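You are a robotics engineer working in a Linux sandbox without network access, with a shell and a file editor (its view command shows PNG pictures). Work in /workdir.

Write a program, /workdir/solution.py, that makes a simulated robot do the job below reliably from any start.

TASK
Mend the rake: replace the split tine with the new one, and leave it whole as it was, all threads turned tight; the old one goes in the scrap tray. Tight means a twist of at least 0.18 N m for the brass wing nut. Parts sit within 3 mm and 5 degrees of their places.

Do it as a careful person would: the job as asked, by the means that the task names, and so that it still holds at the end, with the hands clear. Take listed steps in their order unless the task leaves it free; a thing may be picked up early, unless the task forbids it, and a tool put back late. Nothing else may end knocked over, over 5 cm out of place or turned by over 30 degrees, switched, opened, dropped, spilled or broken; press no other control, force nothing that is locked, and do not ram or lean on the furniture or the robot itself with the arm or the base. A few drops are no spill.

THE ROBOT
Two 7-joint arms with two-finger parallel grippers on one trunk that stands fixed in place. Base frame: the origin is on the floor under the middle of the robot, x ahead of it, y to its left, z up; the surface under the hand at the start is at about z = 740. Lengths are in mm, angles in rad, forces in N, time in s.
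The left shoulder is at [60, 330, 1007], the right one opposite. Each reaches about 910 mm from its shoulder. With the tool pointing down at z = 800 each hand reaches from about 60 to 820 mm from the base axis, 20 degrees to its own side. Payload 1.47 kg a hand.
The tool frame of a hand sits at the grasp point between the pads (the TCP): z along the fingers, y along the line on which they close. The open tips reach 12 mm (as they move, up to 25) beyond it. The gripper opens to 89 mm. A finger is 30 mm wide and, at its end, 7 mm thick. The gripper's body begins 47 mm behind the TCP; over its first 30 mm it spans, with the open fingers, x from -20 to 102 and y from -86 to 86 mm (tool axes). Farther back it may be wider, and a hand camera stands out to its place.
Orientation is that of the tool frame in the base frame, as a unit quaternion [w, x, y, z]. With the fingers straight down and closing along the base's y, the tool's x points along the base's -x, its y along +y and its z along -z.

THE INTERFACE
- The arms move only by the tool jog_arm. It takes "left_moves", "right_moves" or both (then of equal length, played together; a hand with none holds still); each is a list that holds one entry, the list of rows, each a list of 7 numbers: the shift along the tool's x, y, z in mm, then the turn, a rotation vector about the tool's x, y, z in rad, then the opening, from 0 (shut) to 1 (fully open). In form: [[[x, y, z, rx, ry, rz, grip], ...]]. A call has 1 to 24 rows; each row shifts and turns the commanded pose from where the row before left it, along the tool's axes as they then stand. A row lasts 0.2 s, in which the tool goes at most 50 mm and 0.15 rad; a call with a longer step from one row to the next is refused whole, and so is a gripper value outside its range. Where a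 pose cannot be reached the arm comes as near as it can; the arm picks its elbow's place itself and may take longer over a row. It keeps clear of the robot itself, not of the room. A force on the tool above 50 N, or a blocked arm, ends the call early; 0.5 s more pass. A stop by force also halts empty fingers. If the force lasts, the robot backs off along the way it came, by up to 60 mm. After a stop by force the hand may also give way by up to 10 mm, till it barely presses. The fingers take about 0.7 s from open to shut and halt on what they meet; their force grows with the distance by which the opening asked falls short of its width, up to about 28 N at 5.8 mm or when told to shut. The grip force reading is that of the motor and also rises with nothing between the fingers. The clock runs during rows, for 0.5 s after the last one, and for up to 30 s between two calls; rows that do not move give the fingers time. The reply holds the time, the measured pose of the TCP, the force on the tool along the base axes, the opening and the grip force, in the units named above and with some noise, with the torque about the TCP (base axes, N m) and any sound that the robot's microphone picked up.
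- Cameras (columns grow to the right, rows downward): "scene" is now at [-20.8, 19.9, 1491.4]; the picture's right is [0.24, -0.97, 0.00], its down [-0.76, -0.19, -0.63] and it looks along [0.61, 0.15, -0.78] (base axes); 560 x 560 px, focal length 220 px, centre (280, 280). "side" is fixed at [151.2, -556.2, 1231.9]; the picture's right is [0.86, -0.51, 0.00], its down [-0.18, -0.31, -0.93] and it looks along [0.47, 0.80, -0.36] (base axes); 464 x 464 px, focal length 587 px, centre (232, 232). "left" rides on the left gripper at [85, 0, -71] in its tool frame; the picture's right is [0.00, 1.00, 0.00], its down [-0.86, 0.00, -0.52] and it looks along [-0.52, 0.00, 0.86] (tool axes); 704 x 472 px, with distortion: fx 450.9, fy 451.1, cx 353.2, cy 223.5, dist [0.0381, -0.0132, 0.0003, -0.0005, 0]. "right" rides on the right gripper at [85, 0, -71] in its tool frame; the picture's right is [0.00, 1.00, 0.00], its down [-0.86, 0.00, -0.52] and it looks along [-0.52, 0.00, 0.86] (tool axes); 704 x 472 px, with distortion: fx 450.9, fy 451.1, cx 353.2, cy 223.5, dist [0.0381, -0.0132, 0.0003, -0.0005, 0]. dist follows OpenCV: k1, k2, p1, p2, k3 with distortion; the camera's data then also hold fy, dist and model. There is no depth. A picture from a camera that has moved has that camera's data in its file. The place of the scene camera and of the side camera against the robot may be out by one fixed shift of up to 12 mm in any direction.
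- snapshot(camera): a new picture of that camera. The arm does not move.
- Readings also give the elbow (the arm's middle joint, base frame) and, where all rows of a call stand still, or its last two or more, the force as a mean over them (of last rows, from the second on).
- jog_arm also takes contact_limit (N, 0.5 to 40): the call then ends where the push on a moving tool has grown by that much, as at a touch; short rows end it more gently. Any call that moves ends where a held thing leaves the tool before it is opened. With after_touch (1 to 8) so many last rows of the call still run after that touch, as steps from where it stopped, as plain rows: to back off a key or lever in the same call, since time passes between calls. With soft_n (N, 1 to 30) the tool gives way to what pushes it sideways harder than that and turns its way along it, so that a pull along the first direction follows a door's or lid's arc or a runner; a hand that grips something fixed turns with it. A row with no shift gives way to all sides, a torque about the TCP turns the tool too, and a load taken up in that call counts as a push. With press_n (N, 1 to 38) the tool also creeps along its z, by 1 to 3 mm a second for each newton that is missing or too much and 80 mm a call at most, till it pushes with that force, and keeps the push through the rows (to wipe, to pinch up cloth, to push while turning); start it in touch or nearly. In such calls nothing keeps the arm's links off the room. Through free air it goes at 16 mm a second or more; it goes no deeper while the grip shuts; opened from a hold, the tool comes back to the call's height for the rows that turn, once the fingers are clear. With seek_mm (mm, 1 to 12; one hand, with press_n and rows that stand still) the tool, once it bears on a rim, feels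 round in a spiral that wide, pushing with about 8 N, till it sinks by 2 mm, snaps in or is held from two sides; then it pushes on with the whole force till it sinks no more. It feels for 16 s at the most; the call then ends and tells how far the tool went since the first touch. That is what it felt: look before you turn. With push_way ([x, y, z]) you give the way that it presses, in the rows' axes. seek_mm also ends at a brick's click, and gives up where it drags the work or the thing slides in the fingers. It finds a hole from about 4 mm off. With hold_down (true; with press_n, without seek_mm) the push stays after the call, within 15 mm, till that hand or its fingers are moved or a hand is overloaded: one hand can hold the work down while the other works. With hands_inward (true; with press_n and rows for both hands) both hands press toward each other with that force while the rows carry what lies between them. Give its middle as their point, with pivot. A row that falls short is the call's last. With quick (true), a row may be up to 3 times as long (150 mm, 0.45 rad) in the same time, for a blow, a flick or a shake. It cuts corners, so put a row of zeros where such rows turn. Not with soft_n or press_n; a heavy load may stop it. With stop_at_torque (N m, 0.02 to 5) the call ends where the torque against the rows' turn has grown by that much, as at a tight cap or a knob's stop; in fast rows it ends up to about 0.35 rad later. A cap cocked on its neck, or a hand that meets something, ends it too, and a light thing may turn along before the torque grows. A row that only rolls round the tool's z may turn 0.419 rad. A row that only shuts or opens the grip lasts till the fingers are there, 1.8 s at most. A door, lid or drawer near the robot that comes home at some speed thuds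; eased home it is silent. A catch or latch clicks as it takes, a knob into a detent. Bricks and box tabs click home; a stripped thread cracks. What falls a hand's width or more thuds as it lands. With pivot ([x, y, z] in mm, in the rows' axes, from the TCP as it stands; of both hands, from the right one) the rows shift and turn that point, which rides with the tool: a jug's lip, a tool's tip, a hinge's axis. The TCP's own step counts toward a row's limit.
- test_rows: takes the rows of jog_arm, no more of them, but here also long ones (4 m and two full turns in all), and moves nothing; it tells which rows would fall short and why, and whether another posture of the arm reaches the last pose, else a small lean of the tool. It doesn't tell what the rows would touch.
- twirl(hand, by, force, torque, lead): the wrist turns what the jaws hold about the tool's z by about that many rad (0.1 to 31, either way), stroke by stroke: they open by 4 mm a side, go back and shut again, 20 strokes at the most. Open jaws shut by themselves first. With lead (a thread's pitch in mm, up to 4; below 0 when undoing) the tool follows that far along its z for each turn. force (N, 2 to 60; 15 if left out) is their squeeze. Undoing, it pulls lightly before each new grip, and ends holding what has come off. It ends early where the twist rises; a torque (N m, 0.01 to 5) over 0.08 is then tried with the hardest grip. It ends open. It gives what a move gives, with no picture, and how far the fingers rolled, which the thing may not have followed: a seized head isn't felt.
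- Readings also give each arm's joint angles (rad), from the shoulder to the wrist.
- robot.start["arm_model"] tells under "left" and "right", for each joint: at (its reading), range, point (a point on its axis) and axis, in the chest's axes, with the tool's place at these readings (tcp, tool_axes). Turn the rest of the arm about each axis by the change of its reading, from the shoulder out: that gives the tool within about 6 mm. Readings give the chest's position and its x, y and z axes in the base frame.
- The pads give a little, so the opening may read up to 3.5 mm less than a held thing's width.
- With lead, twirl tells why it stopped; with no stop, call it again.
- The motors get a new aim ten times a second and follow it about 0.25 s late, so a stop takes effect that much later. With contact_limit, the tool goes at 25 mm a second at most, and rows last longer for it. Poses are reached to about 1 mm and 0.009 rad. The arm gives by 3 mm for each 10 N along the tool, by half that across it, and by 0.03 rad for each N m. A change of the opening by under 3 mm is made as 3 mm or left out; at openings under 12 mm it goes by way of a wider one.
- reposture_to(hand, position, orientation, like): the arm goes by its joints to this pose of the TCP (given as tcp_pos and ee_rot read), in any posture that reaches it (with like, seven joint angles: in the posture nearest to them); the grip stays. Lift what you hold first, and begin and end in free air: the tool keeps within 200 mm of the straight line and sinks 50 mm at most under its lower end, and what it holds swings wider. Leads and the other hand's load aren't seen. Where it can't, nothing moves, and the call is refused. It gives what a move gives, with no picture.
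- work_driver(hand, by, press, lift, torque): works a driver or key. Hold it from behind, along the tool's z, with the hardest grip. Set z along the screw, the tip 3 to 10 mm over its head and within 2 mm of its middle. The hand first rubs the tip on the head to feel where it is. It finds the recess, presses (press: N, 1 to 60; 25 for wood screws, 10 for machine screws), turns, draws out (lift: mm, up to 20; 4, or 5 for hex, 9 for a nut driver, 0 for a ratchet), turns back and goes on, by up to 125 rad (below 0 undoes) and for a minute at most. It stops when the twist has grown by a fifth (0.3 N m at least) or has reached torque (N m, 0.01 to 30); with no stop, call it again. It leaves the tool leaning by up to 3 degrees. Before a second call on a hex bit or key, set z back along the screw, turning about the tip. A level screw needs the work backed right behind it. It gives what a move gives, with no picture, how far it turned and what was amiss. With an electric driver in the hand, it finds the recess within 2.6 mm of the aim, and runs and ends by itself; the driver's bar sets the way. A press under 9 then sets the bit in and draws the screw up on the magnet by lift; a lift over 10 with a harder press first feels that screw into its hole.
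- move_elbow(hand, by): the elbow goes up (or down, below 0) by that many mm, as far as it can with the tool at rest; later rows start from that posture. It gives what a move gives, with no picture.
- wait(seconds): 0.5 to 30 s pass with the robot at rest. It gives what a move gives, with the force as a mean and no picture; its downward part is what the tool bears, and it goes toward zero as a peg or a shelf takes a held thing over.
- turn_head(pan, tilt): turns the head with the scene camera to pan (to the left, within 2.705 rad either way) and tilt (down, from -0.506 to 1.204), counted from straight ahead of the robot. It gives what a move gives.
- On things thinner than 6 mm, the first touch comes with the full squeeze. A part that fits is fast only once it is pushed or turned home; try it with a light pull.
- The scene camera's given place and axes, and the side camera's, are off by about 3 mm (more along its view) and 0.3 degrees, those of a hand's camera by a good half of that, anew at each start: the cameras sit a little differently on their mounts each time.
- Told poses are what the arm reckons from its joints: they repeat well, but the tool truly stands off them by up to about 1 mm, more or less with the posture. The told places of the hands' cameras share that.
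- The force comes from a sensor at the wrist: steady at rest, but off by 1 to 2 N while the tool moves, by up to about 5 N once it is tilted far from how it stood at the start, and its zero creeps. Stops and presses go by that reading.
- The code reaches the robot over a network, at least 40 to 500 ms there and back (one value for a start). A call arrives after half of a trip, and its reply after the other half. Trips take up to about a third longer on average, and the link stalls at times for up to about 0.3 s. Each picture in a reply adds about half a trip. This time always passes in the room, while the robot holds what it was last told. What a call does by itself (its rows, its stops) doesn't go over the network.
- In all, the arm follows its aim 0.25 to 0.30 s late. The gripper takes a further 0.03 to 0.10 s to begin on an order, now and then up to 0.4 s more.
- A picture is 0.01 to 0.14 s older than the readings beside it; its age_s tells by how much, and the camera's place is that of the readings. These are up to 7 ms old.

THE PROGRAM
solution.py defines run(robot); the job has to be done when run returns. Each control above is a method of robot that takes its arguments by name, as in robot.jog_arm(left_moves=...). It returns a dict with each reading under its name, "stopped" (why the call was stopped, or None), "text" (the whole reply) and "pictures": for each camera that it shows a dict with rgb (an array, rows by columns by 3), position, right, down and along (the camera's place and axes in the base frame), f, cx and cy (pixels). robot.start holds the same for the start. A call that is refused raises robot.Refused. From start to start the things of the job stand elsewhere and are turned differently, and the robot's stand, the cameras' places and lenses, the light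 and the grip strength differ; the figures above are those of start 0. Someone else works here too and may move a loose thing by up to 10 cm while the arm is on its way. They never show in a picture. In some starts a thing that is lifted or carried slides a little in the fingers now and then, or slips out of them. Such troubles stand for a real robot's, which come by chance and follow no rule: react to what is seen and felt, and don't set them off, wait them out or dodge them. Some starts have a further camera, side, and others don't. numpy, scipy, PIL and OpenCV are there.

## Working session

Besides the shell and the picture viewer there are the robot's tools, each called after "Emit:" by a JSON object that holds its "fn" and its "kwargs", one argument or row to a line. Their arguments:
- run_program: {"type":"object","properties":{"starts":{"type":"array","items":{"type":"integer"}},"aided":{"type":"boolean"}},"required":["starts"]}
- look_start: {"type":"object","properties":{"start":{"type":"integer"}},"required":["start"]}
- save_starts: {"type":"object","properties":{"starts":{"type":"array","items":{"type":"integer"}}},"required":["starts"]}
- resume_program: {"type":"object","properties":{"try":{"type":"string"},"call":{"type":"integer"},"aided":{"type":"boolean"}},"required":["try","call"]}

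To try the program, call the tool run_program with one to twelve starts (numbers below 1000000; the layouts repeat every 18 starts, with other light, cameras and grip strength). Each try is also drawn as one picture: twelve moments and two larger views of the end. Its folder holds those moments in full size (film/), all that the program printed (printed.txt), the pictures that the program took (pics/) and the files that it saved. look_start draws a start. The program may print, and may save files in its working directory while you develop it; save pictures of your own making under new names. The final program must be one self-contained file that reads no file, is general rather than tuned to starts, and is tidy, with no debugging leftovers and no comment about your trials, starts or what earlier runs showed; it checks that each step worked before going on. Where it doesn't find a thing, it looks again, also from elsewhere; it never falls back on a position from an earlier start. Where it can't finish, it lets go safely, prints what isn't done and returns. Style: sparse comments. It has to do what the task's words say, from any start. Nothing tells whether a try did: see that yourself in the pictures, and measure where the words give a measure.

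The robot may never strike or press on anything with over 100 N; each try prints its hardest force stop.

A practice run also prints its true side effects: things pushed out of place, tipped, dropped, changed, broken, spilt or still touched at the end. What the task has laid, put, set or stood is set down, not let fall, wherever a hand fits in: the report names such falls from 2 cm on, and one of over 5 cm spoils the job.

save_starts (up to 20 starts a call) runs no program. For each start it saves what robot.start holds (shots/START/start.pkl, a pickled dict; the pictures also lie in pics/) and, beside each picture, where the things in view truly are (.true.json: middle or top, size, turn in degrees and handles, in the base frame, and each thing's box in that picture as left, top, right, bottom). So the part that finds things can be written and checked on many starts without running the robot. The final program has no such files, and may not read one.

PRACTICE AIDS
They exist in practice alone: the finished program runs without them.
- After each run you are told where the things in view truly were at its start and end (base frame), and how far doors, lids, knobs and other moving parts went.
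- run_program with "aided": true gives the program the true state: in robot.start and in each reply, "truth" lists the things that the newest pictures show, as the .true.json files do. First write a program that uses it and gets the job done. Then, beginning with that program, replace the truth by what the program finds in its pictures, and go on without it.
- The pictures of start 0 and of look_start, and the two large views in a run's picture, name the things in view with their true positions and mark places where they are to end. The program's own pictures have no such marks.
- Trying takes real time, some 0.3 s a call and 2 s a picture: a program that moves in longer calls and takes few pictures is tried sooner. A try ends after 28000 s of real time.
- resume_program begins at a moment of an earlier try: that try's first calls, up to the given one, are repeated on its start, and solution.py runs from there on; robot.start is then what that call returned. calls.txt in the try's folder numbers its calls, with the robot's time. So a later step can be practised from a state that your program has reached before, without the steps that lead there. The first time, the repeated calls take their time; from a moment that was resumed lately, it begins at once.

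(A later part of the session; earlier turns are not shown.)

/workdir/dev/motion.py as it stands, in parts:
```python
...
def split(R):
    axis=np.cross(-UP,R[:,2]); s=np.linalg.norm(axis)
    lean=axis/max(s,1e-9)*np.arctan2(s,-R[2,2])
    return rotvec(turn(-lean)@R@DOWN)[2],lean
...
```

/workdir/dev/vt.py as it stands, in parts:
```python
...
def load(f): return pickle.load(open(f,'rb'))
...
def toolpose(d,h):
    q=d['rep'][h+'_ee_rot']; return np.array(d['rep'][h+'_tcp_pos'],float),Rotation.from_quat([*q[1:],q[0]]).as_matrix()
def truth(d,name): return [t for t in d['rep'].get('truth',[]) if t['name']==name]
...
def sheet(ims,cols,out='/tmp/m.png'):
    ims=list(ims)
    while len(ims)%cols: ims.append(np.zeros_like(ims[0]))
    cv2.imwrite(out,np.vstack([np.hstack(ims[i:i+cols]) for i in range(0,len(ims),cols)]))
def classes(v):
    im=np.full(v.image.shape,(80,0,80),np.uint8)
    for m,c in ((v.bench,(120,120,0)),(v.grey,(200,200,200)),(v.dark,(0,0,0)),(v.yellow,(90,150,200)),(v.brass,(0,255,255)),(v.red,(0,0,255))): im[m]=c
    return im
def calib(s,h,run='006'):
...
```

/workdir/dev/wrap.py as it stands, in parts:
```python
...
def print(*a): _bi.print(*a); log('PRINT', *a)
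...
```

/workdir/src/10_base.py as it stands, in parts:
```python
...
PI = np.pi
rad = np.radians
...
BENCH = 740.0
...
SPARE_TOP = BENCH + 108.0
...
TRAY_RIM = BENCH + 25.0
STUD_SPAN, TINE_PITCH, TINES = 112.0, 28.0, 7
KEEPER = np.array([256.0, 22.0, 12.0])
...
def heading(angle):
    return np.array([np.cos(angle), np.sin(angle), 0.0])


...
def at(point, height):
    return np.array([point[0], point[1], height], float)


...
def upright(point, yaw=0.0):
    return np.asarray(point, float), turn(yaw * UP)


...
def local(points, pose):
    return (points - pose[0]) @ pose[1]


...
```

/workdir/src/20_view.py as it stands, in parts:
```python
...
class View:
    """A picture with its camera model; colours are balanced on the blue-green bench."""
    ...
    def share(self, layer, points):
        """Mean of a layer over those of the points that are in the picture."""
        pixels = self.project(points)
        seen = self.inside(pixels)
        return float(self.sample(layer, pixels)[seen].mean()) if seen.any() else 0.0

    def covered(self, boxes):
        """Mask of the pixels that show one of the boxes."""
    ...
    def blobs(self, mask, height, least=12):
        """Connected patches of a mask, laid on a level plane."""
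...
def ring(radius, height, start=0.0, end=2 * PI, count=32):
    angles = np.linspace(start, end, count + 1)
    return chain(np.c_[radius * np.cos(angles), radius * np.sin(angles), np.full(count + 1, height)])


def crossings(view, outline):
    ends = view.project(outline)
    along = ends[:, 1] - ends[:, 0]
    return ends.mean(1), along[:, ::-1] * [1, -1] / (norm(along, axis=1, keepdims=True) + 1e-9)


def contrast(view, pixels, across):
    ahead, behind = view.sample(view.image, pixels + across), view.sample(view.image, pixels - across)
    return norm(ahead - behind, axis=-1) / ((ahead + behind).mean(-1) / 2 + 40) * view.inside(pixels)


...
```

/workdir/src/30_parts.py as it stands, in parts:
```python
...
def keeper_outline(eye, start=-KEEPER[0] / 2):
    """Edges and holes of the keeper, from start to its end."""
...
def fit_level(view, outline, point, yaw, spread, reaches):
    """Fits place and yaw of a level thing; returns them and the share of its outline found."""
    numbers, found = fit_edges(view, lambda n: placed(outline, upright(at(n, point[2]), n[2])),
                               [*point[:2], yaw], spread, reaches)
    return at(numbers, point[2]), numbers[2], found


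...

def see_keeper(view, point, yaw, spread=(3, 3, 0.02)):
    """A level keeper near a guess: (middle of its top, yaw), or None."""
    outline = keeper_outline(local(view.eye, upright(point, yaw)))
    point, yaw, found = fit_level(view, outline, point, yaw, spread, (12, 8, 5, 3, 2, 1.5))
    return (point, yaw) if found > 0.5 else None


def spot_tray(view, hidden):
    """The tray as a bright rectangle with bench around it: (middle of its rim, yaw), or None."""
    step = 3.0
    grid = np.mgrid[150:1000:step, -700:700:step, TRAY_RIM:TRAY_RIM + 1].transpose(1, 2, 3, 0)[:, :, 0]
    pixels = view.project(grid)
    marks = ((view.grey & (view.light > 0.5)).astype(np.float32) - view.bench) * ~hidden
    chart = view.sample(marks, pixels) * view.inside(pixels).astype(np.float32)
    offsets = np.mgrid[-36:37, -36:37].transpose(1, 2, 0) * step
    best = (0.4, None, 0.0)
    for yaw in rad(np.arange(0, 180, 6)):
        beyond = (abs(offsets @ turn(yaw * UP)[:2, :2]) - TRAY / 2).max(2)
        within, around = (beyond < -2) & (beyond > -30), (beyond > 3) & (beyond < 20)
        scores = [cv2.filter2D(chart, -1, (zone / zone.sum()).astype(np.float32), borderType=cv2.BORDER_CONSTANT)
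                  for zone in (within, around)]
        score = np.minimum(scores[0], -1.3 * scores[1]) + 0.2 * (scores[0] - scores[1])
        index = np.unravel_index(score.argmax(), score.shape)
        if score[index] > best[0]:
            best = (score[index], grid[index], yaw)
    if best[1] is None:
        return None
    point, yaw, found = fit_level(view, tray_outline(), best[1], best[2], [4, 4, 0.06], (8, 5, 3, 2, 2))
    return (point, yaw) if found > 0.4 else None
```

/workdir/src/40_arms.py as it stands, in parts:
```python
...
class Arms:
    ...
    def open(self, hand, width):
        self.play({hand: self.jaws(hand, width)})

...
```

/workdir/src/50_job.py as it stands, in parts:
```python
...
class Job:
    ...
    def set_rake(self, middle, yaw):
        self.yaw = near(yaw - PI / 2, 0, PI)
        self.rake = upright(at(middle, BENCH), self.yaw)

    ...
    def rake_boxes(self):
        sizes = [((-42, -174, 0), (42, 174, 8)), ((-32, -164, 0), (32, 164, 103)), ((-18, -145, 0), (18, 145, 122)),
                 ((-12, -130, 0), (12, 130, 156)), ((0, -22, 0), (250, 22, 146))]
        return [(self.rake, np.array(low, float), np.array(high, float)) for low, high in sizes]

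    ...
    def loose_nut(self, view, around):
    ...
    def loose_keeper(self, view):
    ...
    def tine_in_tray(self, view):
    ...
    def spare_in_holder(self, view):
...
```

```bash
cd /workdir && sed -n 330,800p src/50_job.py; cat dev/vt.py
```

```text
                return point - rotation @ grasp[0], rotation

            arms.travel({hand: tool_at(self.studs[hand] + 10 * UP + 25 * heading(yaw))})
            view = arms.look(hand)
            seen, found = fit_held(view, nut_outline, arms.pose(hand), grasp, rad([0, -12, 12, -24, 24]))
            if found > 0.4:
                grasp = seen if norm(rotvec(seen[1] @ grasp[1].T)) > rad(4) else (seen[0], grasp[1])
            stud = see_stud(view, self.studs[hand], STUD_TOP - KEEPER_TOP)
            if stud is not None:
                self.set_studs({hand: stud})
            goal = tool_at(self.studs[hand] + nudge * heading(yaw))
            arms.go(hand, raised(goal, 10), raised(goal, 4), step=15)
            arms.settle({hand: raised(goal, 4)})
            arms.feel(hand, raised(arms.pose(hand), -16))
            if placed(grasp[0], arms.pose(hand))[2] < STUD_TOP - 3.5:
                break
            arms.rise(hand, 12, 6)
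        else:
            raise Trouble(f'the {hand} nut will not go onto its stud')
        if norm(yaw_and_lean(arms.pose(hand)[1])[1]) < rad(2):
            self.stroke([hand], -1, 0.25, stop_at_torque=0.12)
        arms.open(hand, NUT_OPENING)
        arms.rise(hand, 28, 14)
        self.doubtful.remove(hand)
        self.on_stud.add(hand)

    def mean_twist(self, hand):
        readings = []
        for _ in range(3):
            self.arms.play({hand: self.arms.still(hand)})
            readings.append(self.arms.twist(hand))
        return np.mean(readings)

    def tighten(self, hand):
        """Turns a seated nut on in small steps until it is tight; tells whether it got there."""
        arms = self.arms
        for _ in range(40):
            twist = arms.twist(hand)
            if twist > TIGHT - 0.02:
                twist = self.mean_twist(hand)
                if twist > TIGHT:
                    arms.open(hand, NUT_OPENING)
                    print(f'The {hand} nut is tight at {twist:.2f} N m.')
                    return True
            if arms.yaw(hand) < self.camera_to(-1) - 0.3:
                arms.play({hand: arms.jaws(hand, NUT_OPENING) + arms.roll(hand, PI) + arms.still(hand) + arms.jaws(hand, 0)})
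            angle = np.clip(rad(100 * (TIGHT - twist)), rad(2.5), rad(10))
            arms.play({hand: arms.roll(hand, -angle) + arms.still(hand)})
        return False

    def screw_nuts(self):
        arms = self.arms
        for hand in sorted(set(HANDS) - self.on_stud):
            self.seat_nut(hand)
        hands = sorted(set(HANDS) - self.tight)
        nuts = self.measure_nuts(hands, 1)
        self.straddle_nuts(nuts, -1)
        left = {hand: np.clip(nuts[hand][0][2] - KEEPER_TOP, 0, NUT_FREE) for hand in hands}
        while hands:
            through = self.stroke(hands, -1, 0.4 if min(left[hand] for hand in hands) > 1.3 else 0.2, stop_at_torque=0.12)
            for hand in list(hands):
                left[hand] -= 0.5 if through else 0.1
                if arms.opening[hand] == 0 and arms.twist(hand) > 0.085 and self.mean_twist(hand) > 0.085:
                    if left[hand] > 2.5:
                        self.stroke([hand], 1)
                        raise Again(f'the {hand} nut binds before it is down')
                    if self.tighten(hand):
                        hands.remove(hand)
                        self.tight.add(hand)
                elif left[hand] < -2.5:
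                    raise Again(f'the {hand} nut does not draw down')
        for hand, (base, _) in self.measure_nuts(HANDS, 1).items():
            if base[2] > KEEPER_TOP + 2.5:
                raise Trouble(f'the {hand} nut is tight but does not sit on the keeper')

    # ---- the keeper

    def keeper_hand(self):
        return HANDS[int(self.rake[0][1] < 0)]

    def take_keeper(self, hand, middle, yaw, boxes):
        """Grips the level keeper off its middle, so that the camera sees one hole; returns its pose in the hand."""
        arms = self.arms
        for _ in range(3):
            options = []
            for way in (yaw, yaw + PI):
                for roll in (0, 8, -8, 16, -16):
                    rotation = pitched(way + PI, 0, rad(roll))
                    tips = middle + KEEPER_GRIP[0] * heading(way) + (20 * abs(np.sin(rad(roll))) - 11) * UP
                    outward = abs(near(way + PI - self.camera_to(SIDE[hand]), 0))
                    options.append((abs(roll) + 3 * outward, [(tips - 25 * rotation[:, 2], rotation)]))
            way = self.best_way(hand, options, 36, boxes)
            if way is None:
                raise Trouble('there is no room for the hand around the keeper')
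            arms.jaws(hand, 36)
            arms.travel({hand: raised(way[0], 45)})
            seen = see_keeper(arms.look(hand), middle, yaw)
            if seen is None:
                raise Again('the keeper is no longer where it was')
            goal = compose(upright(*seen), compose(inverse(upright(middle, yaw)), way[0]))
            moved = norm(goal[0] - way[0][0])
            middle, yaw = seen
            if moved < 5:
                break
        arms.go(hand, raised(goal, 28), raised(goal, 1), step=15)
        arms.settle({hand: goal})
        arms.grip(hand, 19.5, 24)
        inside = local(middle, arms.pose(hand))
        return inside * [1, 0, 1], np.diag([1.0, -1.0, -1.0])

    def loose_keeper(self, view):
        for blob in view.blobs(view.red & ~view.covered(self.rake_boxes()), BENCH + 8, 300):
            if blob.length > 110 and blob.width < 50 and local(blob.middle, self.rake)[0] < 200:
                spare = max(KEEPER[0] - blob.length, 0) / 2
                for shift in (0, spare, -spare):
                    seen = see_keeper(view, at(blob.middle, BENCH + KEEPER[2]) + shift * heading(blob.yaw), blob.yaw)
                    if seen:
                        return seen
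        return None

    def keeper_on_rake(self, hand):
        """Place and yaw of the keeper if it lies seated over this hand's stud."""
        self.arms.jaws(hand, 36)
        view = self.look_down(hand, self.studs[hand], self.camera_to(SIDE[hand]), SAFE_HEIGHT, 45)
        seen = see_keeper(view, self.on_rake(0, KEEPER_TOP), self.yaw + PI / 2)
        return seen if seen and norm(seen[0] - self.on_rake(0, KEEPER_TOP)) < 5 else None

    def remove_keeper(self):
        arms, hand = self.arms, self.keeper_hand()
        seen = self.keeper_on_rake(hand)
        if seen is None:
            self.search('keeper', hand, self.spots['keeper'], self.loose_keeper)
            return
        grasp = self.take_keeper(hand, *seen, self.rake_boxes()[:2])
        arms.rise(hand, 30, 4)
        target = upright(self.spots['keeper'] + KEEPER[2] * UP, self.camera_to(SIDE[hand]) + PI)
        self.set_down(hand, compose(target, inverse(grasp)), 36)
        if see_keeper(arms.look(hand), target[0], self.yaw + PI / 2) is None:
            raise Again('the keeper does not lie where it was put')

    def align_keeper(self, hand, grasp):
        """Brings both holes over their studs, each end judged by the nearer camera; returns the pose in the hand."""
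        arms, watcher = self.arms, other(hand)
        yaw, height = self.camera_to(SIDE[hand]) + PI, STUD_TOP + KEEPER[2] + 12
        aside = upright(self.on_rake(0, height) - 25 * self.rake[1][:, 0], yaw)
        arms.travel({hand: compose(aside, inverse(grasp))})
        arms.jaws(watcher, FULL_OPENING)
        arms.travel({watcher: (at(self.studs[watcher], height + 40), attitude(self.camera_to(SIDE[watcher]))),
                     hand: arms.pose(hand)}, height + 50)
        for step in range(5):
            views, tool = {side: arms.look(side) for side in HANDS}, arms.pose(hand)
            if step == 0:
                for side in HANDS:
                    stud = see_stud(views[side], self.studs[side], STUD_TOP - BEAM_TOP, 4)
                    if stud is not None:
                        self.set_studs({side: stud})
            seen, found = fit_held(views[hand], lambda eye: keeper_outline(eye, 0), tool, grasp,
                                   rad([0, -3, 3, -6, 6, -10, 10]), 8)
            if found > 0.45:
                grasp = seen
            far, found = fit_held(views[watcher], lambda eye: keeper_outline(eye, 50), tool,
                                  compose(grasp, upright(LEVEL, PI)), reach=5)
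            holes = [placed(way * STUD_SPAN * X, compose(tool, grasp)) for way in (1, -1)]
            misses = [self.studs[hand] - holes[0], self.studs[watcher] - holes[1]]
            if found > 0.45:
                misses[1] = self.studs[watcher] - placed(STUD_SPAN * X, compose(tool, far))
            if max(norm(misses[0][:2]), abs(misses[1] @ self.rake[1][:, 0])) < 0.35 and abs(holes[0][2] - holes[1][2]) < 5:
                break
            yaw = bearing(self.studs[hand] - holes[1] - misses[1])
            goal = compose(upright(at(self.studs[hand], height - 5) - STUD_SPAN * heading(yaw), yaw), inverse(grasp))
            arms.go(hand, goal, step=10)
            arms.settle({hand: goal})
        return grasp

    def refit_keeper(self):
        arms, hand = self.arms, self.keeper_hand()
        if 'keeper' not in self.doubtful or not self.keeper_on_rake(hand):
            arms.jaws(hand, 60)
            seen = self.search('keeper', hand, self.last_seen['keeper'], self.loose_keeper)
            self.last_seen['keeper'] = seen[0]
            grasp = self.take_keeper(hand, *seen, self.obstacles())
            self.doubtful.add('keeper')
            for _ in range(4):
                grasp = self.align_keeper(hand, grasp)
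                for limit in (4, 9):
                    high = placed(grasp[0], arms.pose(hand))[2] - KEEPER_TOP
                    arms.feel(hand, raised(arms.pose(hand), -high - 3), limit=limit)
                    high = placed(grasp[0], arms.pose(hand))[2] - KEEPER_TOP
                    if not 2 < high < 20:
                        break
                if high < 4:
                    break
                arms.rise(hand, 36 - high, 6)
            else:
                raise Trouble('the keeper will not go onto the studs')
            arms.open(hand, 36)
            arms.rise(hand, 40, 15)
        if not self.keeper_on_rake(hand):
            raise Again('the keeper does not sit on the rake')

    # ---- the tines

    def head_places(self):
        return [self.on_rake(TINE_PITCH * (index - TINES // 2), HEAD_TOP) for index in range(TINES)]

    def find_split_tine(self):
        """The one grey head in the row of pale ones."""
        hand = 'left'
        self.arms.jaws(hand, FULL_OPENING)
        for side in (-1, 1):
            rotation = pitched(self.camera_to(side), rad(-30))
            self.arms.travel({hand: within_reach(hand, (self.on_rake(0, HEAD_TOP + 245) - rotation @ [85, 0, -71], rotation))})
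            view = self.arms.look(hand)
            pale = [view.share(view.yellow, ring(4, 0)[:, 0] + top) > 0.5 for top in self.head_places()]
            if pale.count(False) == 1:
                self.socket = TINE_PITCH * (pale.index(False) - TINES // 2)
                return
        raise Trouble('the split tine cannot be told from the sound ones')

    def find_tray(self, hand='left'):
        around = self.tray[0] if self.tray else self.on_rake(300, BENCH)
        self.tray = self.search('tray', hand, around, lambda view: spot_tray(view, view.covered(self.rake_boxes())))

    def draw_tine(self, hand, top, yaw, pitch, behind, depth):
        """Pulls a standing tine straight up by its head; returns its pose in the hand, or None if it isn't there."""
        arms = self.arms
        arms.jaws(hand, 32)
        arms.travel({hand: raised(tine_grip(top, yaw, pitch, behind), 50)})
        top = see_head(arms.look(hand), top, 5)
        if top is None:
            return None
        goal = tine_grip(top, yaw, pitch, behind)
        arms.go(hand, raised(goal, 20), raised(goal, 2), step=15)
        arms.settle({hand: goal}, 0.5)
        arms.grip(hand, 14, 17.5)
        grasp = compose(inverse(arms.pose(hand)), upright(top, yaw))
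        arms.rise(hand, 12, 4)
        arms.rise(hand, depth + 8, 12)
        return grasp[0] * [1, 0, 1], grasp[1]

    def held_tine(self, hand, view, grasp):
        """The tine's pose in the hand, where it has moved since it was gripped."""
        seen, found = fit_held(view, tine_outline, self.arms.pose(hand), grasp, rad(np.arange(-32, 33, 4)), 3)
        tips = [placed(-TINE_LENGTH * UP, pose) for pose in (grasp, seen)]
        if found < 0.45 or norm(tips[0] - tips[1]) < 3:
            return grasp
        return seen[0] * [1, 0, 1], turn(rotvec(seen[1] @ grasp[1].T) * Y) @ grasp[1]

    def tray_ways(self, grasp):
        """Ways to stand the tine's tip in the tray and lower its head, while it swings between the pads."""
        middle, tray_yaw = self.tray
        hinge, length = placed(-5 * UP, grasp), TINE_LENGTH - 5
        swing = np.arctan2(grasp[1][0, 2], -grasp[1][2, 2])
        first = np.clip(rad(50) - swing, rad(-20), rad(22))
        for yaw in (tray_yaw, tray_yaw + PI):
            tip = at(middle, TRAY_FLOOR + 2) + 55 * heading(yaw)
            for roll in (0, 8, -8, 16, -16, 24, -24, 32, -32):
                for start, last in ((first, 0), (first, -15), (first - rad(15), -15)):
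                    poses = []
                    for pitch, slope in np.linspace((start, swing + start), (rad(last), rad(84)), 4):
                        rotation = pitched(yaw, pitch, rad(roll))
                        poses.append((tip - length * pitched(yaw, slope, rad(roll))[:, 2] - rotation @ hinge, rotation))
                    yield abs(roll) + abs(last) / 2 + 40 * (first - start), poses

    def lay_in_tray(self, hand, grasp):
        arms = self.arms
        for _ in range(5):
            way = self.best_way(hand, self.tray_ways(grasp), 26, self.obstacles(tray=False))
            if way is None:
                raise Trouble('the tray is out of reach')
            view = self.look_down(hand, self.tray[0], yaw_and_lean(way[0][1])[0], BENCH + 220, -15)
            before, self.tray = self.tray, spot_tray(view, view.covered(self.rake_boxes())) or self.tray
            grasp = self.held_tine(hand, view, grasp)
            if self.tray is before:
                self.find_tray(hand)
            elif norm(self.tray[0] - before[0]) < 15:
                break
        way = self.best_way(hand, self.tray_ways(grasp), 26, self.obstacles(tray=False)) or way
        arms.go(hand, within_reach(hand, raised(way[0], 100)), raised(way[0], 35), raised(way[0], 12))
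        arms.feel(hand, *way, limit=7, step=4)
        arms.open(hand, 26)
        arms.rise(hand, 40, 15)
        view = self.look_down(hand, self.tray[0], arms.yaw(hand), BENCH + 200, -15)
        if not self.tine_in_tray(view):
            raise Again('the split tine is not in the tray')

    def tine_in_tray(self, view):
        self.tray = spot_tray(view, view.covered(self.rake_boxes())) or self.tray
        floor = (upright(at(self.tray[0], TRAY_FLOOR + 4), self.tray[1]), np.array([-62, -47, 0]), np.array([62, 47, 0]))
        inside = view.covered([floor])
        if not inside.any():
            return False
        shaded = inside & (view.light < 0.6 * np.median(view.light[inside]))
        return any(blob.length > 50 and blob.width > 9 for blob in view.blobs(shaded, TRAY_FLOOR + 6, 100))

    def scrap_split_tine(self):
        hand = 'left'
        if self.tray is None:
            self.find_tray()
        grasp = self.draw_tine(hand, self.on_rake(self.socket, HEAD_TOP), self.camera_to(-1), rad(30), 6, 86)
        if grasp is None:
            raise Trouble('the split tine is gone')
        self.lay_in_tray(hand, grasp)

    def spare_in_holder(self, view):
        for blob in view.blobs(view.yellow & ~view.covered(self.rake_boxes()), SPARE_TOP, 150):
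            if 12 < blob.width < 24 and blob.length < 90 and local(blob.middle, self.rake)[0] < 150:
                outward = unit(at(blob.middle - view.eye, 0))
                end = blob.points[(blob.points @ outward).argmax()]
                top = see_head(view, end - HEAD_RADIUS * outward, 6)
                if top is not None and view.share(view.grey | view.dark, ring(15, -58)[:, 0] + top) > 0.6:
                    return top
        return None

    def find_spare(self):
        self.arms.jaws('right', 60)
        self.holder = self.search('new tine', 'right', self.on_rake(-250, BENCH), self.spare_in_holder)

    def new_tine_seated(self, hand):
        top = self.on_rake(self.socket, HEAD_TOP)
        self.arms.jaws(hand, 32)
        self.arms.travel({hand: raised(tine_grip(top, self.camera_to(1), rad(20), 9), 60)})
        view = self.arms.look(hand)
        return see_head(view, top, 2.5) is not None and view.share(view.yellow & (view.light > 0.8), ring(3, 0)[:, 0] + top) > 0.8

    def fit_new_tine(self):
        arms, hand, yaw = self.arms, 'right', self.camera_to(1)
        if 'tine' in self.doubtful and self.new_tine_seated(hand):
            return
        if self.holder is None:
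            self.find_spare()
        grasp = self.draw_tine(hand, self.holder, yaw, rad(20), 9, 42)
        if grasp is None:
            raise Trouble('the new tine is gone')
        self.doubtful.add('tine')
        for _ in range(4):
            top = self.on_rake(self.socket, HEAD_TOP)
            arms.travel({hand: compose(upright(top + 122 * UP, yaw), inverse(grasp))}, TINE_HEIGHT)
            view = arms.look(hand)
            grasp = self.held_tine(hand, view, grasp)
            beside = self.on_rake(self.socket + TINE_PITCH, HEAD_TOP)
            seen = see_head(view, beside, 2.5)
            if seen is not None:
                top = top + 0.7 * (seen - beside)
            goal = compose(upright(top, yaw), inverse(grasp))
            arms.go(hand, raised(goal, 115), raised(goal, 100), step=10)
            arms.settle({hand: raised(goal, 98)}, 0.5)
            for limit in (4, 8):
                arms.feel(hand, raised(goal, -3), limit=limit, step=5)
                high = arms.pose(hand)[0][2] - goal[0][2]
                if not 3 < high < 78:
                    break
            if high < 18:
                break
            arms.rise(hand, 105 - high, 12)
        else:
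            raise Trouble('the new tine will not go into its hole')
        arms.open(hand, 32)
        arms.rise(hand, 30, 10)
        if not self.new_tine_seated(hand):
            raise Again('the new tine does not sit in its hole')

    # ---- all of it

    def clear_hands(self):
        """Sets down whatever is held and brings the open hands up."""
        arms = self.arms
        for hand in HANDS:
            try:
                if arms.held[hand]:
                    arms.travel({hand: (at(self.spots[hand], TINE_HEIGHT), attitude(self.camera_to(1)))}, TINE_HEIGHT)
                    arms.feel(hand, raised(arms.pose(hand), BENCH + 20 - TINE_HEIGHT), step=5)
                if arms.opening[hand] == 0:
                    arms.open(hand, min(arms.width(hand) + 16, FULL_OPENING))
                here = arms.pose(hand)
                arms.go(hand, within_reach(hand, (at(here[0], max(here[0][2], SAFE_HEIGHT)), here[1])), step=20)
            except Again as reason:
                print(f'While clearing the {hand} hand: {reason}.')

    def work(self):
        self.doubtful, self.tight = set(), set()
        steps = [('find the rake', self.find_rake), ('check the cameras', self.calibrate),
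                 ('find room for the parts', self.choose_spots), ('take the nuts off', self.remove_nuts),
                 ('take the keeper off', self.remove_keeper), ('find the split tine', self.find_split_tine),
                 ('put the split tine in the tray', self.scrap_split_tine), ('fit the new tine', self.fit_new_tine),
                 ('put the keeper back', self.refit_keeper), ('screw the nuts tight', self.screw_nuts)]
        while steps:
            try:
                self.attempt(steps[0][1])
            except (Trouble, self.arms.robot.Refused) as reason:
                print(f'Stopped: {reason}. Not done: {"; ".join(name for name, _ in steps)}.')
                break
            steps.pop(0)
        else:
            print('The rake is mended.')
        self.clear_hands()
        self.arms.travel({hand: self.arms.rest_pose(hand) for hand in HANDS})

    def attempt(self, step):
        for _ in range(6):
            try:
                return step()
            except Again as reason:
                print(f'Trying again: {reason}.')
                self.clear_hands()
        raise Trouble('a step failed again and again')


def run(robot):
    Job(robot).work()
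import glob,pickle,sys,json,time
for f in sorted(glob.glob('/workdir/src/[123]*.py')): exec(compile(open(f).read(),f,'exec'))
np.set_printoptions(precision=2,suppress=True,linewidth=200)
def load(f): return pickle.load(open(f,'rb'))
def one(pat,i=0): return load(sorted(glob.glob(pat))[i])
def toolpose(d,h):
    q=d['rep'][h+'_ee_rot']; return np.array(d['rep'][h+'_tcp_pos'],float),Rotation.from_quat([*q[1:],q[0]]).as_matrix()
def truth(d,name): return [t for t in d['rep'].get('truth',[]) if t['name']==name]
def draw(view,outline,text='',half=None,sc=3,size=300):
    px=view.project(outline); c=px.reshape(-1,2); c=c[view.inside(c)]
    if len(c)==0: c=np.array([[352,236.]])
    m=(c.min(0)+c.max(0))/2
    if half is None: half=max((c.max(0)-c.min(0)).max()/2+8,20)
    sc=size/(2*half); M=np.array([[sc,0,size/2-m[0]*sc],[0,sc,size/2-m[1]*sc]])
    im=cv2.warpAffine(view.image[:,:,::-1],M,(size,size),flags=cv2.INTER_CUBIC).clip(0,255).astype(np.uint8)
    for a in px.mean(1):
        q=(a@M[:,:2].T+M[:,2]); cv2.circle(im,tuple((q*16).astype(int)),16,(255,0,255),-1,cv2.LINE_AA,4)
    for i,t in enumerate(text.split('\n')): cv2.putText(im,t,(2,12+13*i),0,0.4,(255,255,255),2); cv2.putText(im,t,(2,12+13*i),0,0.4,(0,0,0),1)
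    return im
def sheet(ims,cols,out='/tmp/m.png'):
    ims=list(ims)
    while len(ims)%cols: ims.append(np.zeros_like(ims[0]))
    cv2.imwrite(out,np.vstack([np.hstack(ims[i:i+cols]) for i in range(0,len(ims),cols)]))
def classes(v):
    im=np.full(v.image.shape,(80,0,80),np.uint8)
    for m,c in ((v.bench,(120,120,0)),(v.grey,(200,200,200)),(v.dark,(0,0,0)),(v.yellow,(90,150,200)),(v.brass,(0,255,255)),(v.red,(0,0,255))): im[m]=c
    return im
def calib(s,h,run='006'):
    ds=[one(f'runs/{run}_start{s}/*_{n}_{h}.pkl') for n in ('nut270','nut90','nutlow')]
    g=at(toolpose(ds[0],h)[0],874); A=[];B=[]
    for d in ds:
        v=View(d['pic']); x=see_nut(v,g,8)[0]+12.5*UP
        ray=unit(x-v.eye); Pm=np.eye(3)-np.outer(ray,ray)
        A.append(np.c_[Pm[:,:2],-Pm@v.axes.T]); B.append(Pm@(v.eye-886.5*UP))
    sol=np.linalg.lstsq(np.vstack(A),np.concatenate(B),rcond=None)[0]
    return at(sol,874),sol[2:]
```

```bash
cd /workdir && ls runs/ && ls runs/006_start0/ | head -80 && cat dev/lg && cat > dev/jt.py <<'E'
import glob,pickle,sys,json,time
for f in sorted(glob.glob('/workdir/src/*.py')): exec(compile(open(f).read(),f,'exec'))
_s=open('/workdir/dev/vt.py').read().split('\n'); exec('\n'.join(_s[2:]))
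class FakeRobot:
    class Refused(Exception): pass
    def __init__(s,start): s.start=start
def job_for(s):
    st=load(f'/workdir/shots/{s}/start.pkl'); j=Job(FakeRobot(st)); 
    return j
def true_things(s):
    out={}
    for f in sorted(glob.glob(f'/workdir/shots/{s}/pics/*.true.json')):
        d=json.load(open(f))
        for t in (d if isinstance(d,list) else d.get('things',d.get('truth'))): out.setdefault(t['name'],t)
    return out
E
python3 -c "
exec(open('dev/jt.py').read())
for k,t in true_things(0).items(): print(k,{a:b for a,b in t.items() if a!='name'})
"
```

```text
002_start0
003_start0
004_start0
005_start1
005_start12
005_start16
005_start2
005_start5
005_start7
006_start0
006_start12
006_start2
006_start5
002_nut270_left.pkl
003_nut270_right.pkl
005_nut90_left.pkl
006_nut90_right.pkl
008_nutlow_left.pkl
009_nutlow_right.pkl
023_nutup_left.pkl
024_nutup_right.pkl
026_nutheld_left.pkl
027_nutheld_right.pkl
032_nutparked_left.pkl
033_nutparked_right.pkl
035_stud_left.pkl
036_stud_right.pkl
038_keeperabove_left.pkl
040_keeperopen_left.pkl
042_keeperref_left.pkl
044_keeperup_left.pkl
046_keeperheld_left.pkl
050_keeperparked_left.pkl
053_heads_left.pkl
055_headlow_left.pkl
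057_oldgrip_left.pkl
061_oldup_left.pkl
063_tray_left.pkl
065_tray2_left.pkl
070_oldlaid_left.pkl
073_trayafter_left.pkl
075_new_right.pkl
077_newlow_right.pkl
079_newgrip_right.pkl
082_newup_right.pkl
084_hole_right.pkl
086_newin_right.pkl
089_headsafter_right.pkl
091_barestud_left.pkl
092_barestud_right.pkl
094_keeperparked_left.pkl
097_keeperheld_left.pkl
099_keeperover_left.pkl
101_keeperdown_left.pkl
105_nutparked_left.pkl
106_nutparked_right.pkl
110_nutover_left.pkl
111_nutover_right.pkl
113_nutdown_left.pkl
115_nutdown_right.pkl
150_final_left.pkl
179_final_right.pkl
calls.txt
film
film.png
log.txt
pics
printed.txt
solution.py
#!/bin/bash
# lg dir from to [grep -v pattern]
awk -v a=$2 -v b=$3 '/^[0-9]+ /{n=$1} n>=a&&n<=b' /workdir/runs/$1/log.txt | grep -v ' snap ' | grep -vE "${4:-XXXX}" | sed 's/brass wing //; s/  */ /g; s/ j7=.*//; s/\[ /[/g; s/ \]/]/g; s/, / /g; s/; the commanded pose now.*//; s/the force on the tool changed by as much as was asked/touch/' | cut -c1-${W:-200}
tine {'centre': [570.0, 164.0, 812.0], 'size': [16.0, 16.0, 100.0], 'yaw': -90.0, 'tilt': 0, 'foot_top_z': [762.0, 862.0], 'box': [297, 227, 318, 283]}
keeper strip {'centre': [570.0, 80.0, 868.0], 'size': [256.0, 22.0, 12.0], 'yaw': -90.0, 'tilt': 0, 'foot_top_z': [862.0, 874.0], 'box': [30, 282, 359, 314]}
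brass wing nut {'centre': [570.0, 192.0, 884.0], 'size': [35.0, 17.0, 21.0], 'yaw': -90.0, 'tilt': 0, 'foot_top_z': [874.0, 895.0], 'box': [316, 294, 362, 323]}
split tine {'centre': [570.0, 52.0, 812.0], 'size': [16.0, 16.0, 100.0], 'yaw': -90.0, 'tilt': 0, 'foot_top_z': [762.0, 862.0], 'box': [162, 227, 206, 283]}
rake scrap {'top': [664.0, 287.0, 744.0], 'size': [134.0, 104.0], 'yaw': -64.0}
olive rake {'centre': [684.0, 80.0, 853.0], 'size': [290.0, 264.0, 63.0], 'yaw': -90.0, 'tilt': 0, 'foot_top_z': [822.0, 885.0], 'box': [24, 249, 379, 455]}
scrap tray {'centre': [664.0, 287.0, 752.0], 'size': [140.0, 110.0, 25.0], 'yaw': -64.0, 'tilt': 0, 'foot_top_z': [740.0, 765.0], 'box': [362, 234, 502, 350]}
```

```bash
cd /workdir && cat > dev/t1.py <<'E'
exec(open('dev/jt.py').read())
for s in (0,2,5,12):
    T=true_things(s); j=job_for(s)
    j.set_rake(np.array(T['keeper strip']['centre']),PI/2)
    print('== start',s, T['keeper strip']['centre'], T['scrap tray']['centre'],T['scrap tray']['yaw'])
    for n in ('tray_left','tray2_left','oldlaid_left','trayafter_left'):
        d=one(f'runs/006_start{s}/*_{n}.pkl'); v=View(d['pic'])
        j.tray=(at(T['scrap tray']['centre'],TRAY_RIM),rad(T['scrap tray']['yaw']))
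        print(n,j.tine_in_tray(v),j.tray[0],end='; ')
    print()
    for n in ('new_right','newlow_right','newup_right'):
        d=one(f'runs/006_start{s}/*_{n}.pkl'); v=View(d['pic'])
        print(n,j.spare_in_holder(v),end='; ')
    print()
    for f in sorted(glob.glob(f'runs/006_start{s}/*_nutparked*.pkl')):
        d=load(f); v=View(d['pic']); h=f.split('_')[-1][:-4]
        print(h,j.loose_nut(v,toolpose(d,h)[0]),[ (t['centre'],t['yaw']) for t in truth(d,'brass wing nut')][:2])
    for f in sorted(glob.glob(f'runs/006_start{s}/*_keeperparked*.pkl')):
        d=load(f); v=View(d['pic'])
        print('keeper',j.loose_keeper(v),[ (t['centre'],t['yaw']) for t in truth(d,'keeper strip')][:2])
E
python3 dev/t1.py
```

```text
== start 0 [570.0, 80.0, 868.0] [664.0, 287.0, 752.0] -64.0
tray_left False [665.05 287.52 765.  ]; tray2_left False [664.24 294.65 765.  ]; oldlaid_left True [664. 287. 765.]; trayafter_left True [664. 287. 765.]; 
new_right [ 568.99 -172.06  848.  ]; newlow_right [ 569.28 -171.79  848.  ]; newup_right [ 636.18 -318.1   848.  ]; 
left (array([422.32, 256.51, 740.  ]), np.float64(1.2217304763960306)) [([420.0, 255.0, 750.0], 69.0), ([420.0, -94.0, 750.0], 70.0)]
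right (array([419.28, -95.46, 740.  ]), np.float64(1.2217304763960306)) [([420.0, 255.0, 750.0], 69.0), ([420.0, -94.0, 750.0], 70.0)]
left (array([422.28, 256.64, 740.  ]), np.float64(1.1868238913561442)) [([420.0, 255.0, 750.0], 69.0), ([420.0, -94.0, 750.0], 70.0)]
right (array([419.35, -95.67, 740.  ]), np.float64(1.2566370614359172)) [([420.0, 255.0, 750.0], 69.0), ([420.0, -94.0, 750.0], 70.0)]
keeper (array([432.76,  79.87, 752.  ]), np.float64(1.5674958743608747)) [([431.0, 81.0, 746.0], -90.0)]
keeper (array([432.74, 108.07, 752.  ]), np.float64(1.573911297721386)) [([431.0, 81.0, 746.0], -90.0)]Traceback (most recent call last):
  File "/workdir/dev/t1.py", line 5, in <module>
    print('== start',s, T['keeper strip']['centre'], T['scrap tray']['centre'],T['scrap tray']['yaw'])
                                                     ~^^^^^^^^^^^^^^
KeyError: 'scrap tray'
```

```bash
cd /workdir && sed -i "s/^for s in (0,2,5,12):/for s in (2,5,12):/; s/T=true_things(s);/T=true_things(s); T['scrap tray']=truth(one(f'runs\/006_start{s}\/*_trayafter_left.pkl'),'scrap tray')[0];/" dev/t1.py && python3 dev/t1.py; python3 - <<'E'
exec(open('/workdir/dev/jt.py').read())
ims=[]
for f in ['runs/006_start0/094_keeperparked_left.pkl','runs/006_start0/065_tray2_left.pkl']:
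    d=load('/workdir/'+f); ims.append(d['pic']['rgb'][:,:,::-1].copy())
sheet(ims,2)
E
```

```text
== start 2 [670.0, -70.0, 868.0] [771.0, 180.0, 752.0] -107.0
tray_left False [770.69 183.58 765.  ]; tray2_left False [771.33 183.4  765.  ]; oldlaid_left False [771. 180. 765.]; trayafter_left True [771.03 182.97 765.  ]; 
new_right None; newlow_right None; newup_right None; 
left (array([519.56, 104.51, 740.  ]), np.float64(1.2217304763960306)) [([520.0, 103.0, 750.0], 69.0), ([520.0, -245.0, 750.0], 86.0)]
right (array([ 519.42, -245.92,  740.  ]), np.float64(1.5009831567151235)) [([520.0, 103.0, 750.0], 69.0), ([520.0, -245.0, 750.0], 86.0)]
left (array([519.54, 104.62, 740.  ]), np.float64(1.2217304763960306)) [([520.0, 103.0, 750.0], 69.0), ([520.0, -245.0, 750.0], 86.0)]
right (array([ 519.47, -245.92,  740.  ]), np.float64(1.5009831567151235)) [([520.0, 103.0, 750.0], 69.0), ([520.0, -245.0, 750.0], 86.0)]
keeper (array([529.87, -98.55, 752.  ]), np.float64(1.5717565038966865)) [([530.0, -70.0, 746.0], -90.0)]
keeper (array([529.74, -97.52, 752.  ]), np.float64(1.5722711076458051)) [([530.0, -70.0, 746.0], -90.0)]
== start 5 [670.0, 30.0, 868.0] [727.0, 312.0, 752.0] -100.0
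tray_left False [727.53 307.49 765.  ]; tray2_left False [727.64 306.7  765.  ]; oldlaid_left True [727. 312. 765.]; trayafter_left True [728.4  310.53 765.  ]; 
new_right [ 669.41 -220.72  848.  ]; newlow_right [ 669.28 -220.49  848.  ]; newup_right None; 
left (array([522.36, 204.68, 740.  ]), np.float64(1.2217304763960306)) [([521.0, 205.0, 750.0], 70.0), ([519.0, -144.0, 750.0], 70.0)]
right (array([ 519.17, -144.53,  740.  ]), np.float64(1.2566370614359172)) [([521.0, 205.0, 750.0], 70.0), ([519.0, -144.0, 750.0], 70.0)]
left (array([522.55, 204.73, 740.  ]), np.float64(1.2217304763960306)) [([521.0, 205.0, 750.0], 70.0), ([519.0, -144.0, 750.0], 70.0)]
right (array([ 518.81, -144.68,  740.  ]), np.float64(1.2217304763960306)) [([521.0, 205.0, 750.0], 70.0), ([519.0, -144.0, 750.0], 70.0)]
keeper (array([532.35,  59.08, 752.  ]), np.float64(1.5722213995995837)) [([530.0, 30.0, 746.0], -90.0)]
keeper None [([592.0, -24.0, 746.0], -90.0)]
== start 12 [570.0, -120.0, 868.0] [599.0, 210.0, 752.0] -66.0
tray_left False [600.5  206.16 765.  ]; tray2_left False [598.88 208.6  765.  ]; oldlaid_left True [594.95 216.87 765.  ]; trayafter_left True [598.54 209.5  765.  ]; 
new_right [ 571.48 -372.64  848.  ]; newlow_right [ 571.12 -372.04  848.  ]; newup_right None; 
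left (array([419.29,  55.67, 740.  ]), np.float64(1.2217304763960306)) [([420.0, 56.0, 750.0], 69.0), ([421.0, -294.0, 750.0], 89.0)]
right (array([ 422.1 , -296.75,  740.  ]), np.float64(1.53588974175501)) [([420.0, 56.0, 750.0], 69.0), ([421.0, -294.0, 750.0], 89.0)]
left (array([419.14,  55.47, 740.  ]), np.float64(1.2217304763960306)) [([420.0, 56.0, 750.0], 69.0), ([421.0, -294.0, 750.0], 89.0)]
right (array([ 422.17, -296.95,  740.  ]), np.float64(1.5707963267948966)) [([420.0, 56.0, 750.0], 69.0), ([421.0, -294.0, 750.0], 89.0)]
keeper (array([ 427.27, -147.76,  752.  ]), np.float64(1.5769767756815196)) [([429.0, -120.0, 746.0], -90.0)]
keeper (array([ 427.36, -148.34,  752.  ]), np.float64(1.5773481450156197)) [([429.0, -120.0, 746.0], -90.0)]
```

View /tmp/m.png

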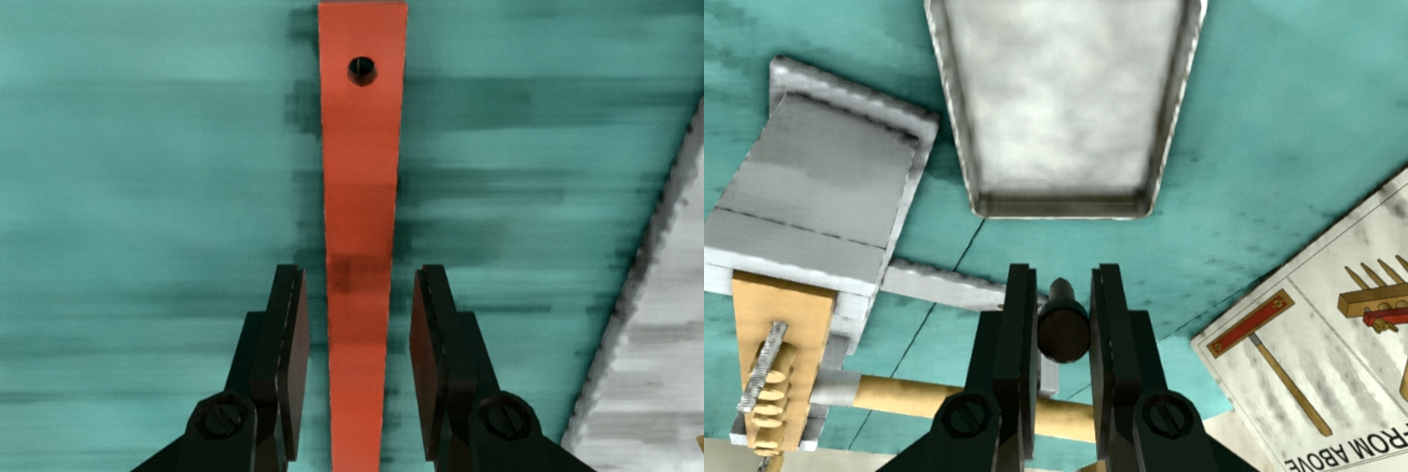

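```bash
cd /workdir && python3 - <<'E'
import re
s=open('src/30_parts.py').read()
old=s[s.index('def see_keeper('):s.index('def spot_tray(')]
new='''def see_keeper(view, point, yaw, reach=6):
    """A level keeper near a guess that may be off by reach along it: (middle of its top, yaw), or None."""
    def hole_mark(hole):
        pixels, normals = crossings(view, ring(3.8, 0.0) + hole)
        return np.minimum(contrast(view, pixels, 1.2 * normals), 0.4).mean() * view.share(red, ring(7.5, 0.0)[:, 0] + hole)

    red, outline = view.red.astype(np.float32), keeper_outline(local(view.eye, upright(point, yaw)))
    point, yaw, _ = fit_level(view, outline, point, yaw, [3, 3, 0.02], (12, 8, 5, 3))
    mark, shift = max((hole_mark(point + (shift + end) * heading(yaw)), shift)
                      for end in (STUD_SPAN, -STUD_SPAN) for shift in np.arange(-reach, reach, 0.7))
    point, yaw, found = fit_level(view, outline, point + shift * heading(yaw), yaw, [2, 2, 0.01], (5, 3, 2, 1.5))
    return (point, yaw) if found > 0.5 and mark > 0.12 else None


'''
s=s.replace(old,new); open('src/30_parts.py','w').write(s)
s=open('src/50_job.py').read()
old=s[s.index("                spare = max(KEEPER[0] - blob.length, 0) / 2"):s.index("        return None\n\n    def keeper_on_rake")]
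new='''                unseen = max(KEEPER[0] - blob.length, 0) / 2
                seen = see_keeper(view, at(blob.middle, BENCH + KEEPER[2]), blob.yaw, unseen + 12)
                if seen:
                    return seen
'''
s=s.replace(old,new); open('src/50_job.py','w').write(s)
E
cat > dev/t2.py <<'E'
exec(open('dev/jt.py').read())
src=open('src/30_parts.py').read(); src=src[src.index('def see_keeper('):src.index('def spot_tray(')].replace("    return (point, yaw) if","    print('   found %.2f mark %.2f shift %.1f'%(found,mark,shift),end=' ')\n    return (point, yaw) if"); exec(src)
ims=[]
for s in (0,2,5,12):
    T=true_things(s); j=job_for(s); c=np.array(T['keeper strip']['centre'])
    j.set_rake(c,PI/2); _,err=calib(s,'left'); 
    print('== start',s,c)
    for f in sorted(glob.glob(f'runs/006_start{s}/*_keeper*.pkl')):
        d=load(f); h=f.split('_')[-1][:-4]; v=View(d['pic'],calib(s,h)[1]); t0=time.time()
        if 'parked' in f: r=j.loose_keeper(v)
        elif 'above' in f or 'open' in f or 'down' in f or 'ref' in f: r=see_keeper(v,at(c,874)+[1,2,0],PI/2)
        else: continue
        print(f.split('/')[-1],r,[ (t['centre'],t['yaw']) for t in truth(d,'keeper strip')][:2], '%.2fs'%(time.time()-t0))
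s=2
j=job_for(s); j.set_rake(np.array(true_things(s)['keeper strip']['centre']),PI/2)
for n in ('new_right','newlow_right'):
    d=one(f'runs/006_start{s}/*_{n}.pkl'); v=View(d['pic']); ims+= [d['pic']['rgb'][:,:,::-1].copy(),classes(v)]
    for b in v.blobs(v.yellow & ~v.covered(j.rake_boxes()), SPARE_TOP, 150): print(b.middle,b.length,b.width)
sheet(ims,2)
E
python3 dev/t2.py
```

```text
== start 0 [570.  80. 868.]
   found 0.73 mark 0.32 shift -1.8 038_keeperabove_left.pkl (array([570.6 ,  79.25, 874.  ]), np.float64(1.5762533554425042)) [([570.0, 81.0, 868.0], -90.0)] 0.02s
   found 0.66 mark 0.28 shift -1.8 040_keeperopen_left.pkl (array([570.74,  79.2 , 874.  ]), np.float64(1.5763797857802435)) [([570.0, 81.0, 868.0], -90.0)] 0.02s
   found 0.53 mark 0.30 shift -3.9 042_keeperref_left.pkl (array([570.74,  77.29, 874.  ]), np.float64(1.571037164368939)) [([570.0, 81.0, 868.0], -90.0)] 0.02s
   found 0.93 mark 0.40 shift -26.8 050_keeperparked_left.pkl (array([431.06,  79.45, 752.  ]), np.float64(1.5706760837115086)) [([431.0, 81.0, 746.0], -90.0)] 0.05s
   found 0.95 mark 0.40 shift -25.5 094_keeperparked_left.pkl (array([431.06,  79.54, 752.  ]), np.float64(1.570607608403732)) [([431.0, 81.0, 746.0], -90.0)] 0.05s
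   found 0.27 mark 0.29 shift -6.0 101_keeperdown_left.pkl None [([564.0, 80.0, 874.0], -94.0)] 0.02s
== start 2 [670. -70. 868.]
   found 0.75 mark 0.34 shift -0.4 038_keeperabove_right.pkl (array([670.03, -69.35, 874.  ]), np.float64(1.5751688298600621)) [([670.0, -71.0, 868.0], -90.0)] 0.02s
   found 0.61 mark 0.28 shift -1.1 040_keeperopen_right.pkl (array([670.15, -69.32, 874.  ]), np.float64(1.5745550648344584)) [([670.0, -71.0, 868.0], -90.0)] 0.02s
   found 0.56 mark 0.26 shift -1.1 042_keeperref_right.pkl (array([669.62, -69.41, 874.  ]), np.float64(1.570853326407755)) [([670.0, -70.0, 868.0], -90.0)] 0.02s
   found 0.81 mark 0.38 shift 29.8 050_keeperparked_right.pkl (array([529.43, -69.15, 752.  ]), np.float64(1.572225855569336)) [([530.0, -70.0, 746.0], -90.0)] 0.05s
   found 0.88 mark 0.39 shift 28.4 095_keeperparked_right.pkl (array([529.31, -68.97, 752.  ]), np.float64(1.5727043563501135)) [([530.0, -70.0, 746.0], -90.0)] 0.05s
   found 0.55 mark 0.27 shift -0.4 102_keeperdown_right.pkl (array([669.92, -68.63, 874.  ]), np.float64(1.5715343237700465)) [([671.0, -69.0, 868.0], -90.0)] 0.02s
== start 5 [670.  30. 868.]
   found 0.75 mark 0.33 shift -1.1 038_keeperabove_left.pkl (array([670.73,  28.99, 874.  ]), np.float64(1.5688109388377918)) [([670.0, 31.0, 868.0], -90.0)] 0.02s
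   found 0.76 mark 0.29 shift -1.1 040_keeperopen_left.pkl (array([670.82,  30.16, 874.  ]), np.float64(1.5685717537345016)) [([670.0, 31.0, 868.0], -90.0)] 0.02s
   found 0.69 mark 0.28 shift -1.1 042_keeperref_left.pkl (array([670.6 ,  30.11, 874.  ]), np.float64(1.573382440995721)) [([670.0, 31.0, 868.0], -90.0)] 0.02s
   found 0.89 mark 0.40 shift -30.2 050_keeperparked_left.pkl (array([531.04,  29.22, 752.  ]), np.float64(1.5720642948119037)) [([530.0, 30.0, 746.0], -90.0)] 0.06s
094_keeperparked_left.pkl None [([592.0, -24.0, 746.0], -90.0)] 0.00s
   found 0.12 mark 0.00 shift 5.9 101_keeperdown_left.pkl None [([592.0, -24.0, 746.0], -90.0)] 0.02s
== start 12 [ 570. -120.  868.]
   found 0.80 mark 0.28 shift -1.8 038_keeperabove_right.pkl (array([ 568.59, -120.  ,  874.  ]), np.float64(1.577298437182362)) [([569.0, -120.0, 868.0], -90.0)] 0.02s
   found 0.73 mark 0.26 shift -1.8 040_keeperopen_right.pkl (array([ 568.87, -120.03,  874.  ]), np.float64(1.5763071322488813)) [([569.0, -120.0, 868.0], -90.0)] 0.02s
   found 0.48 mark 0.27 shift -1.1 042_keeperref_right.pkl None [([569.0, -120.0, 868.0], -90.0)] 0.02s
   found 0.77 mark 0.40 shift 30.1 050_keeperparked_right.pkl (array([ 428.59, -120.1 ,  752.  ]), np.float64(1.5773297130131028)) [([429.0, -120.0, 746.0], -90.0)] 0.05s
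   found 0.82 mark 0.40 shift 30.9 096_keeperparked_right.pkl (array([ 428.72, -120.08,  752.  ]), np.float64(1.5772234230179374)) [([429.0, -120.0, 746.0], -90.0)] 0.05s
   found 0.58 mark 0.28 shift 1.7 103_keeperdown_right.pkl (array([ 569.86, -116.86,  874.  ]), np.float64(1.5741511855932204)) [([570.0, -120.0, 868.0], -90.0)] 0.02s
[ 310.18 -354.84  848.  ] 122.031494140625 63.726966857910156
[ 493.76 -282.01  848.  ] 24.418987274169922 12.738556861877441
[493.28 -37.02 848.  ] 37.58489227294922 11.717171669006348
[ 677.82 -343.45  848.  ] 25.2757625579834 13.458930969238281
[ 613.73 -326.1   848.  ] 22.967161178588867 12.167760848999023
```

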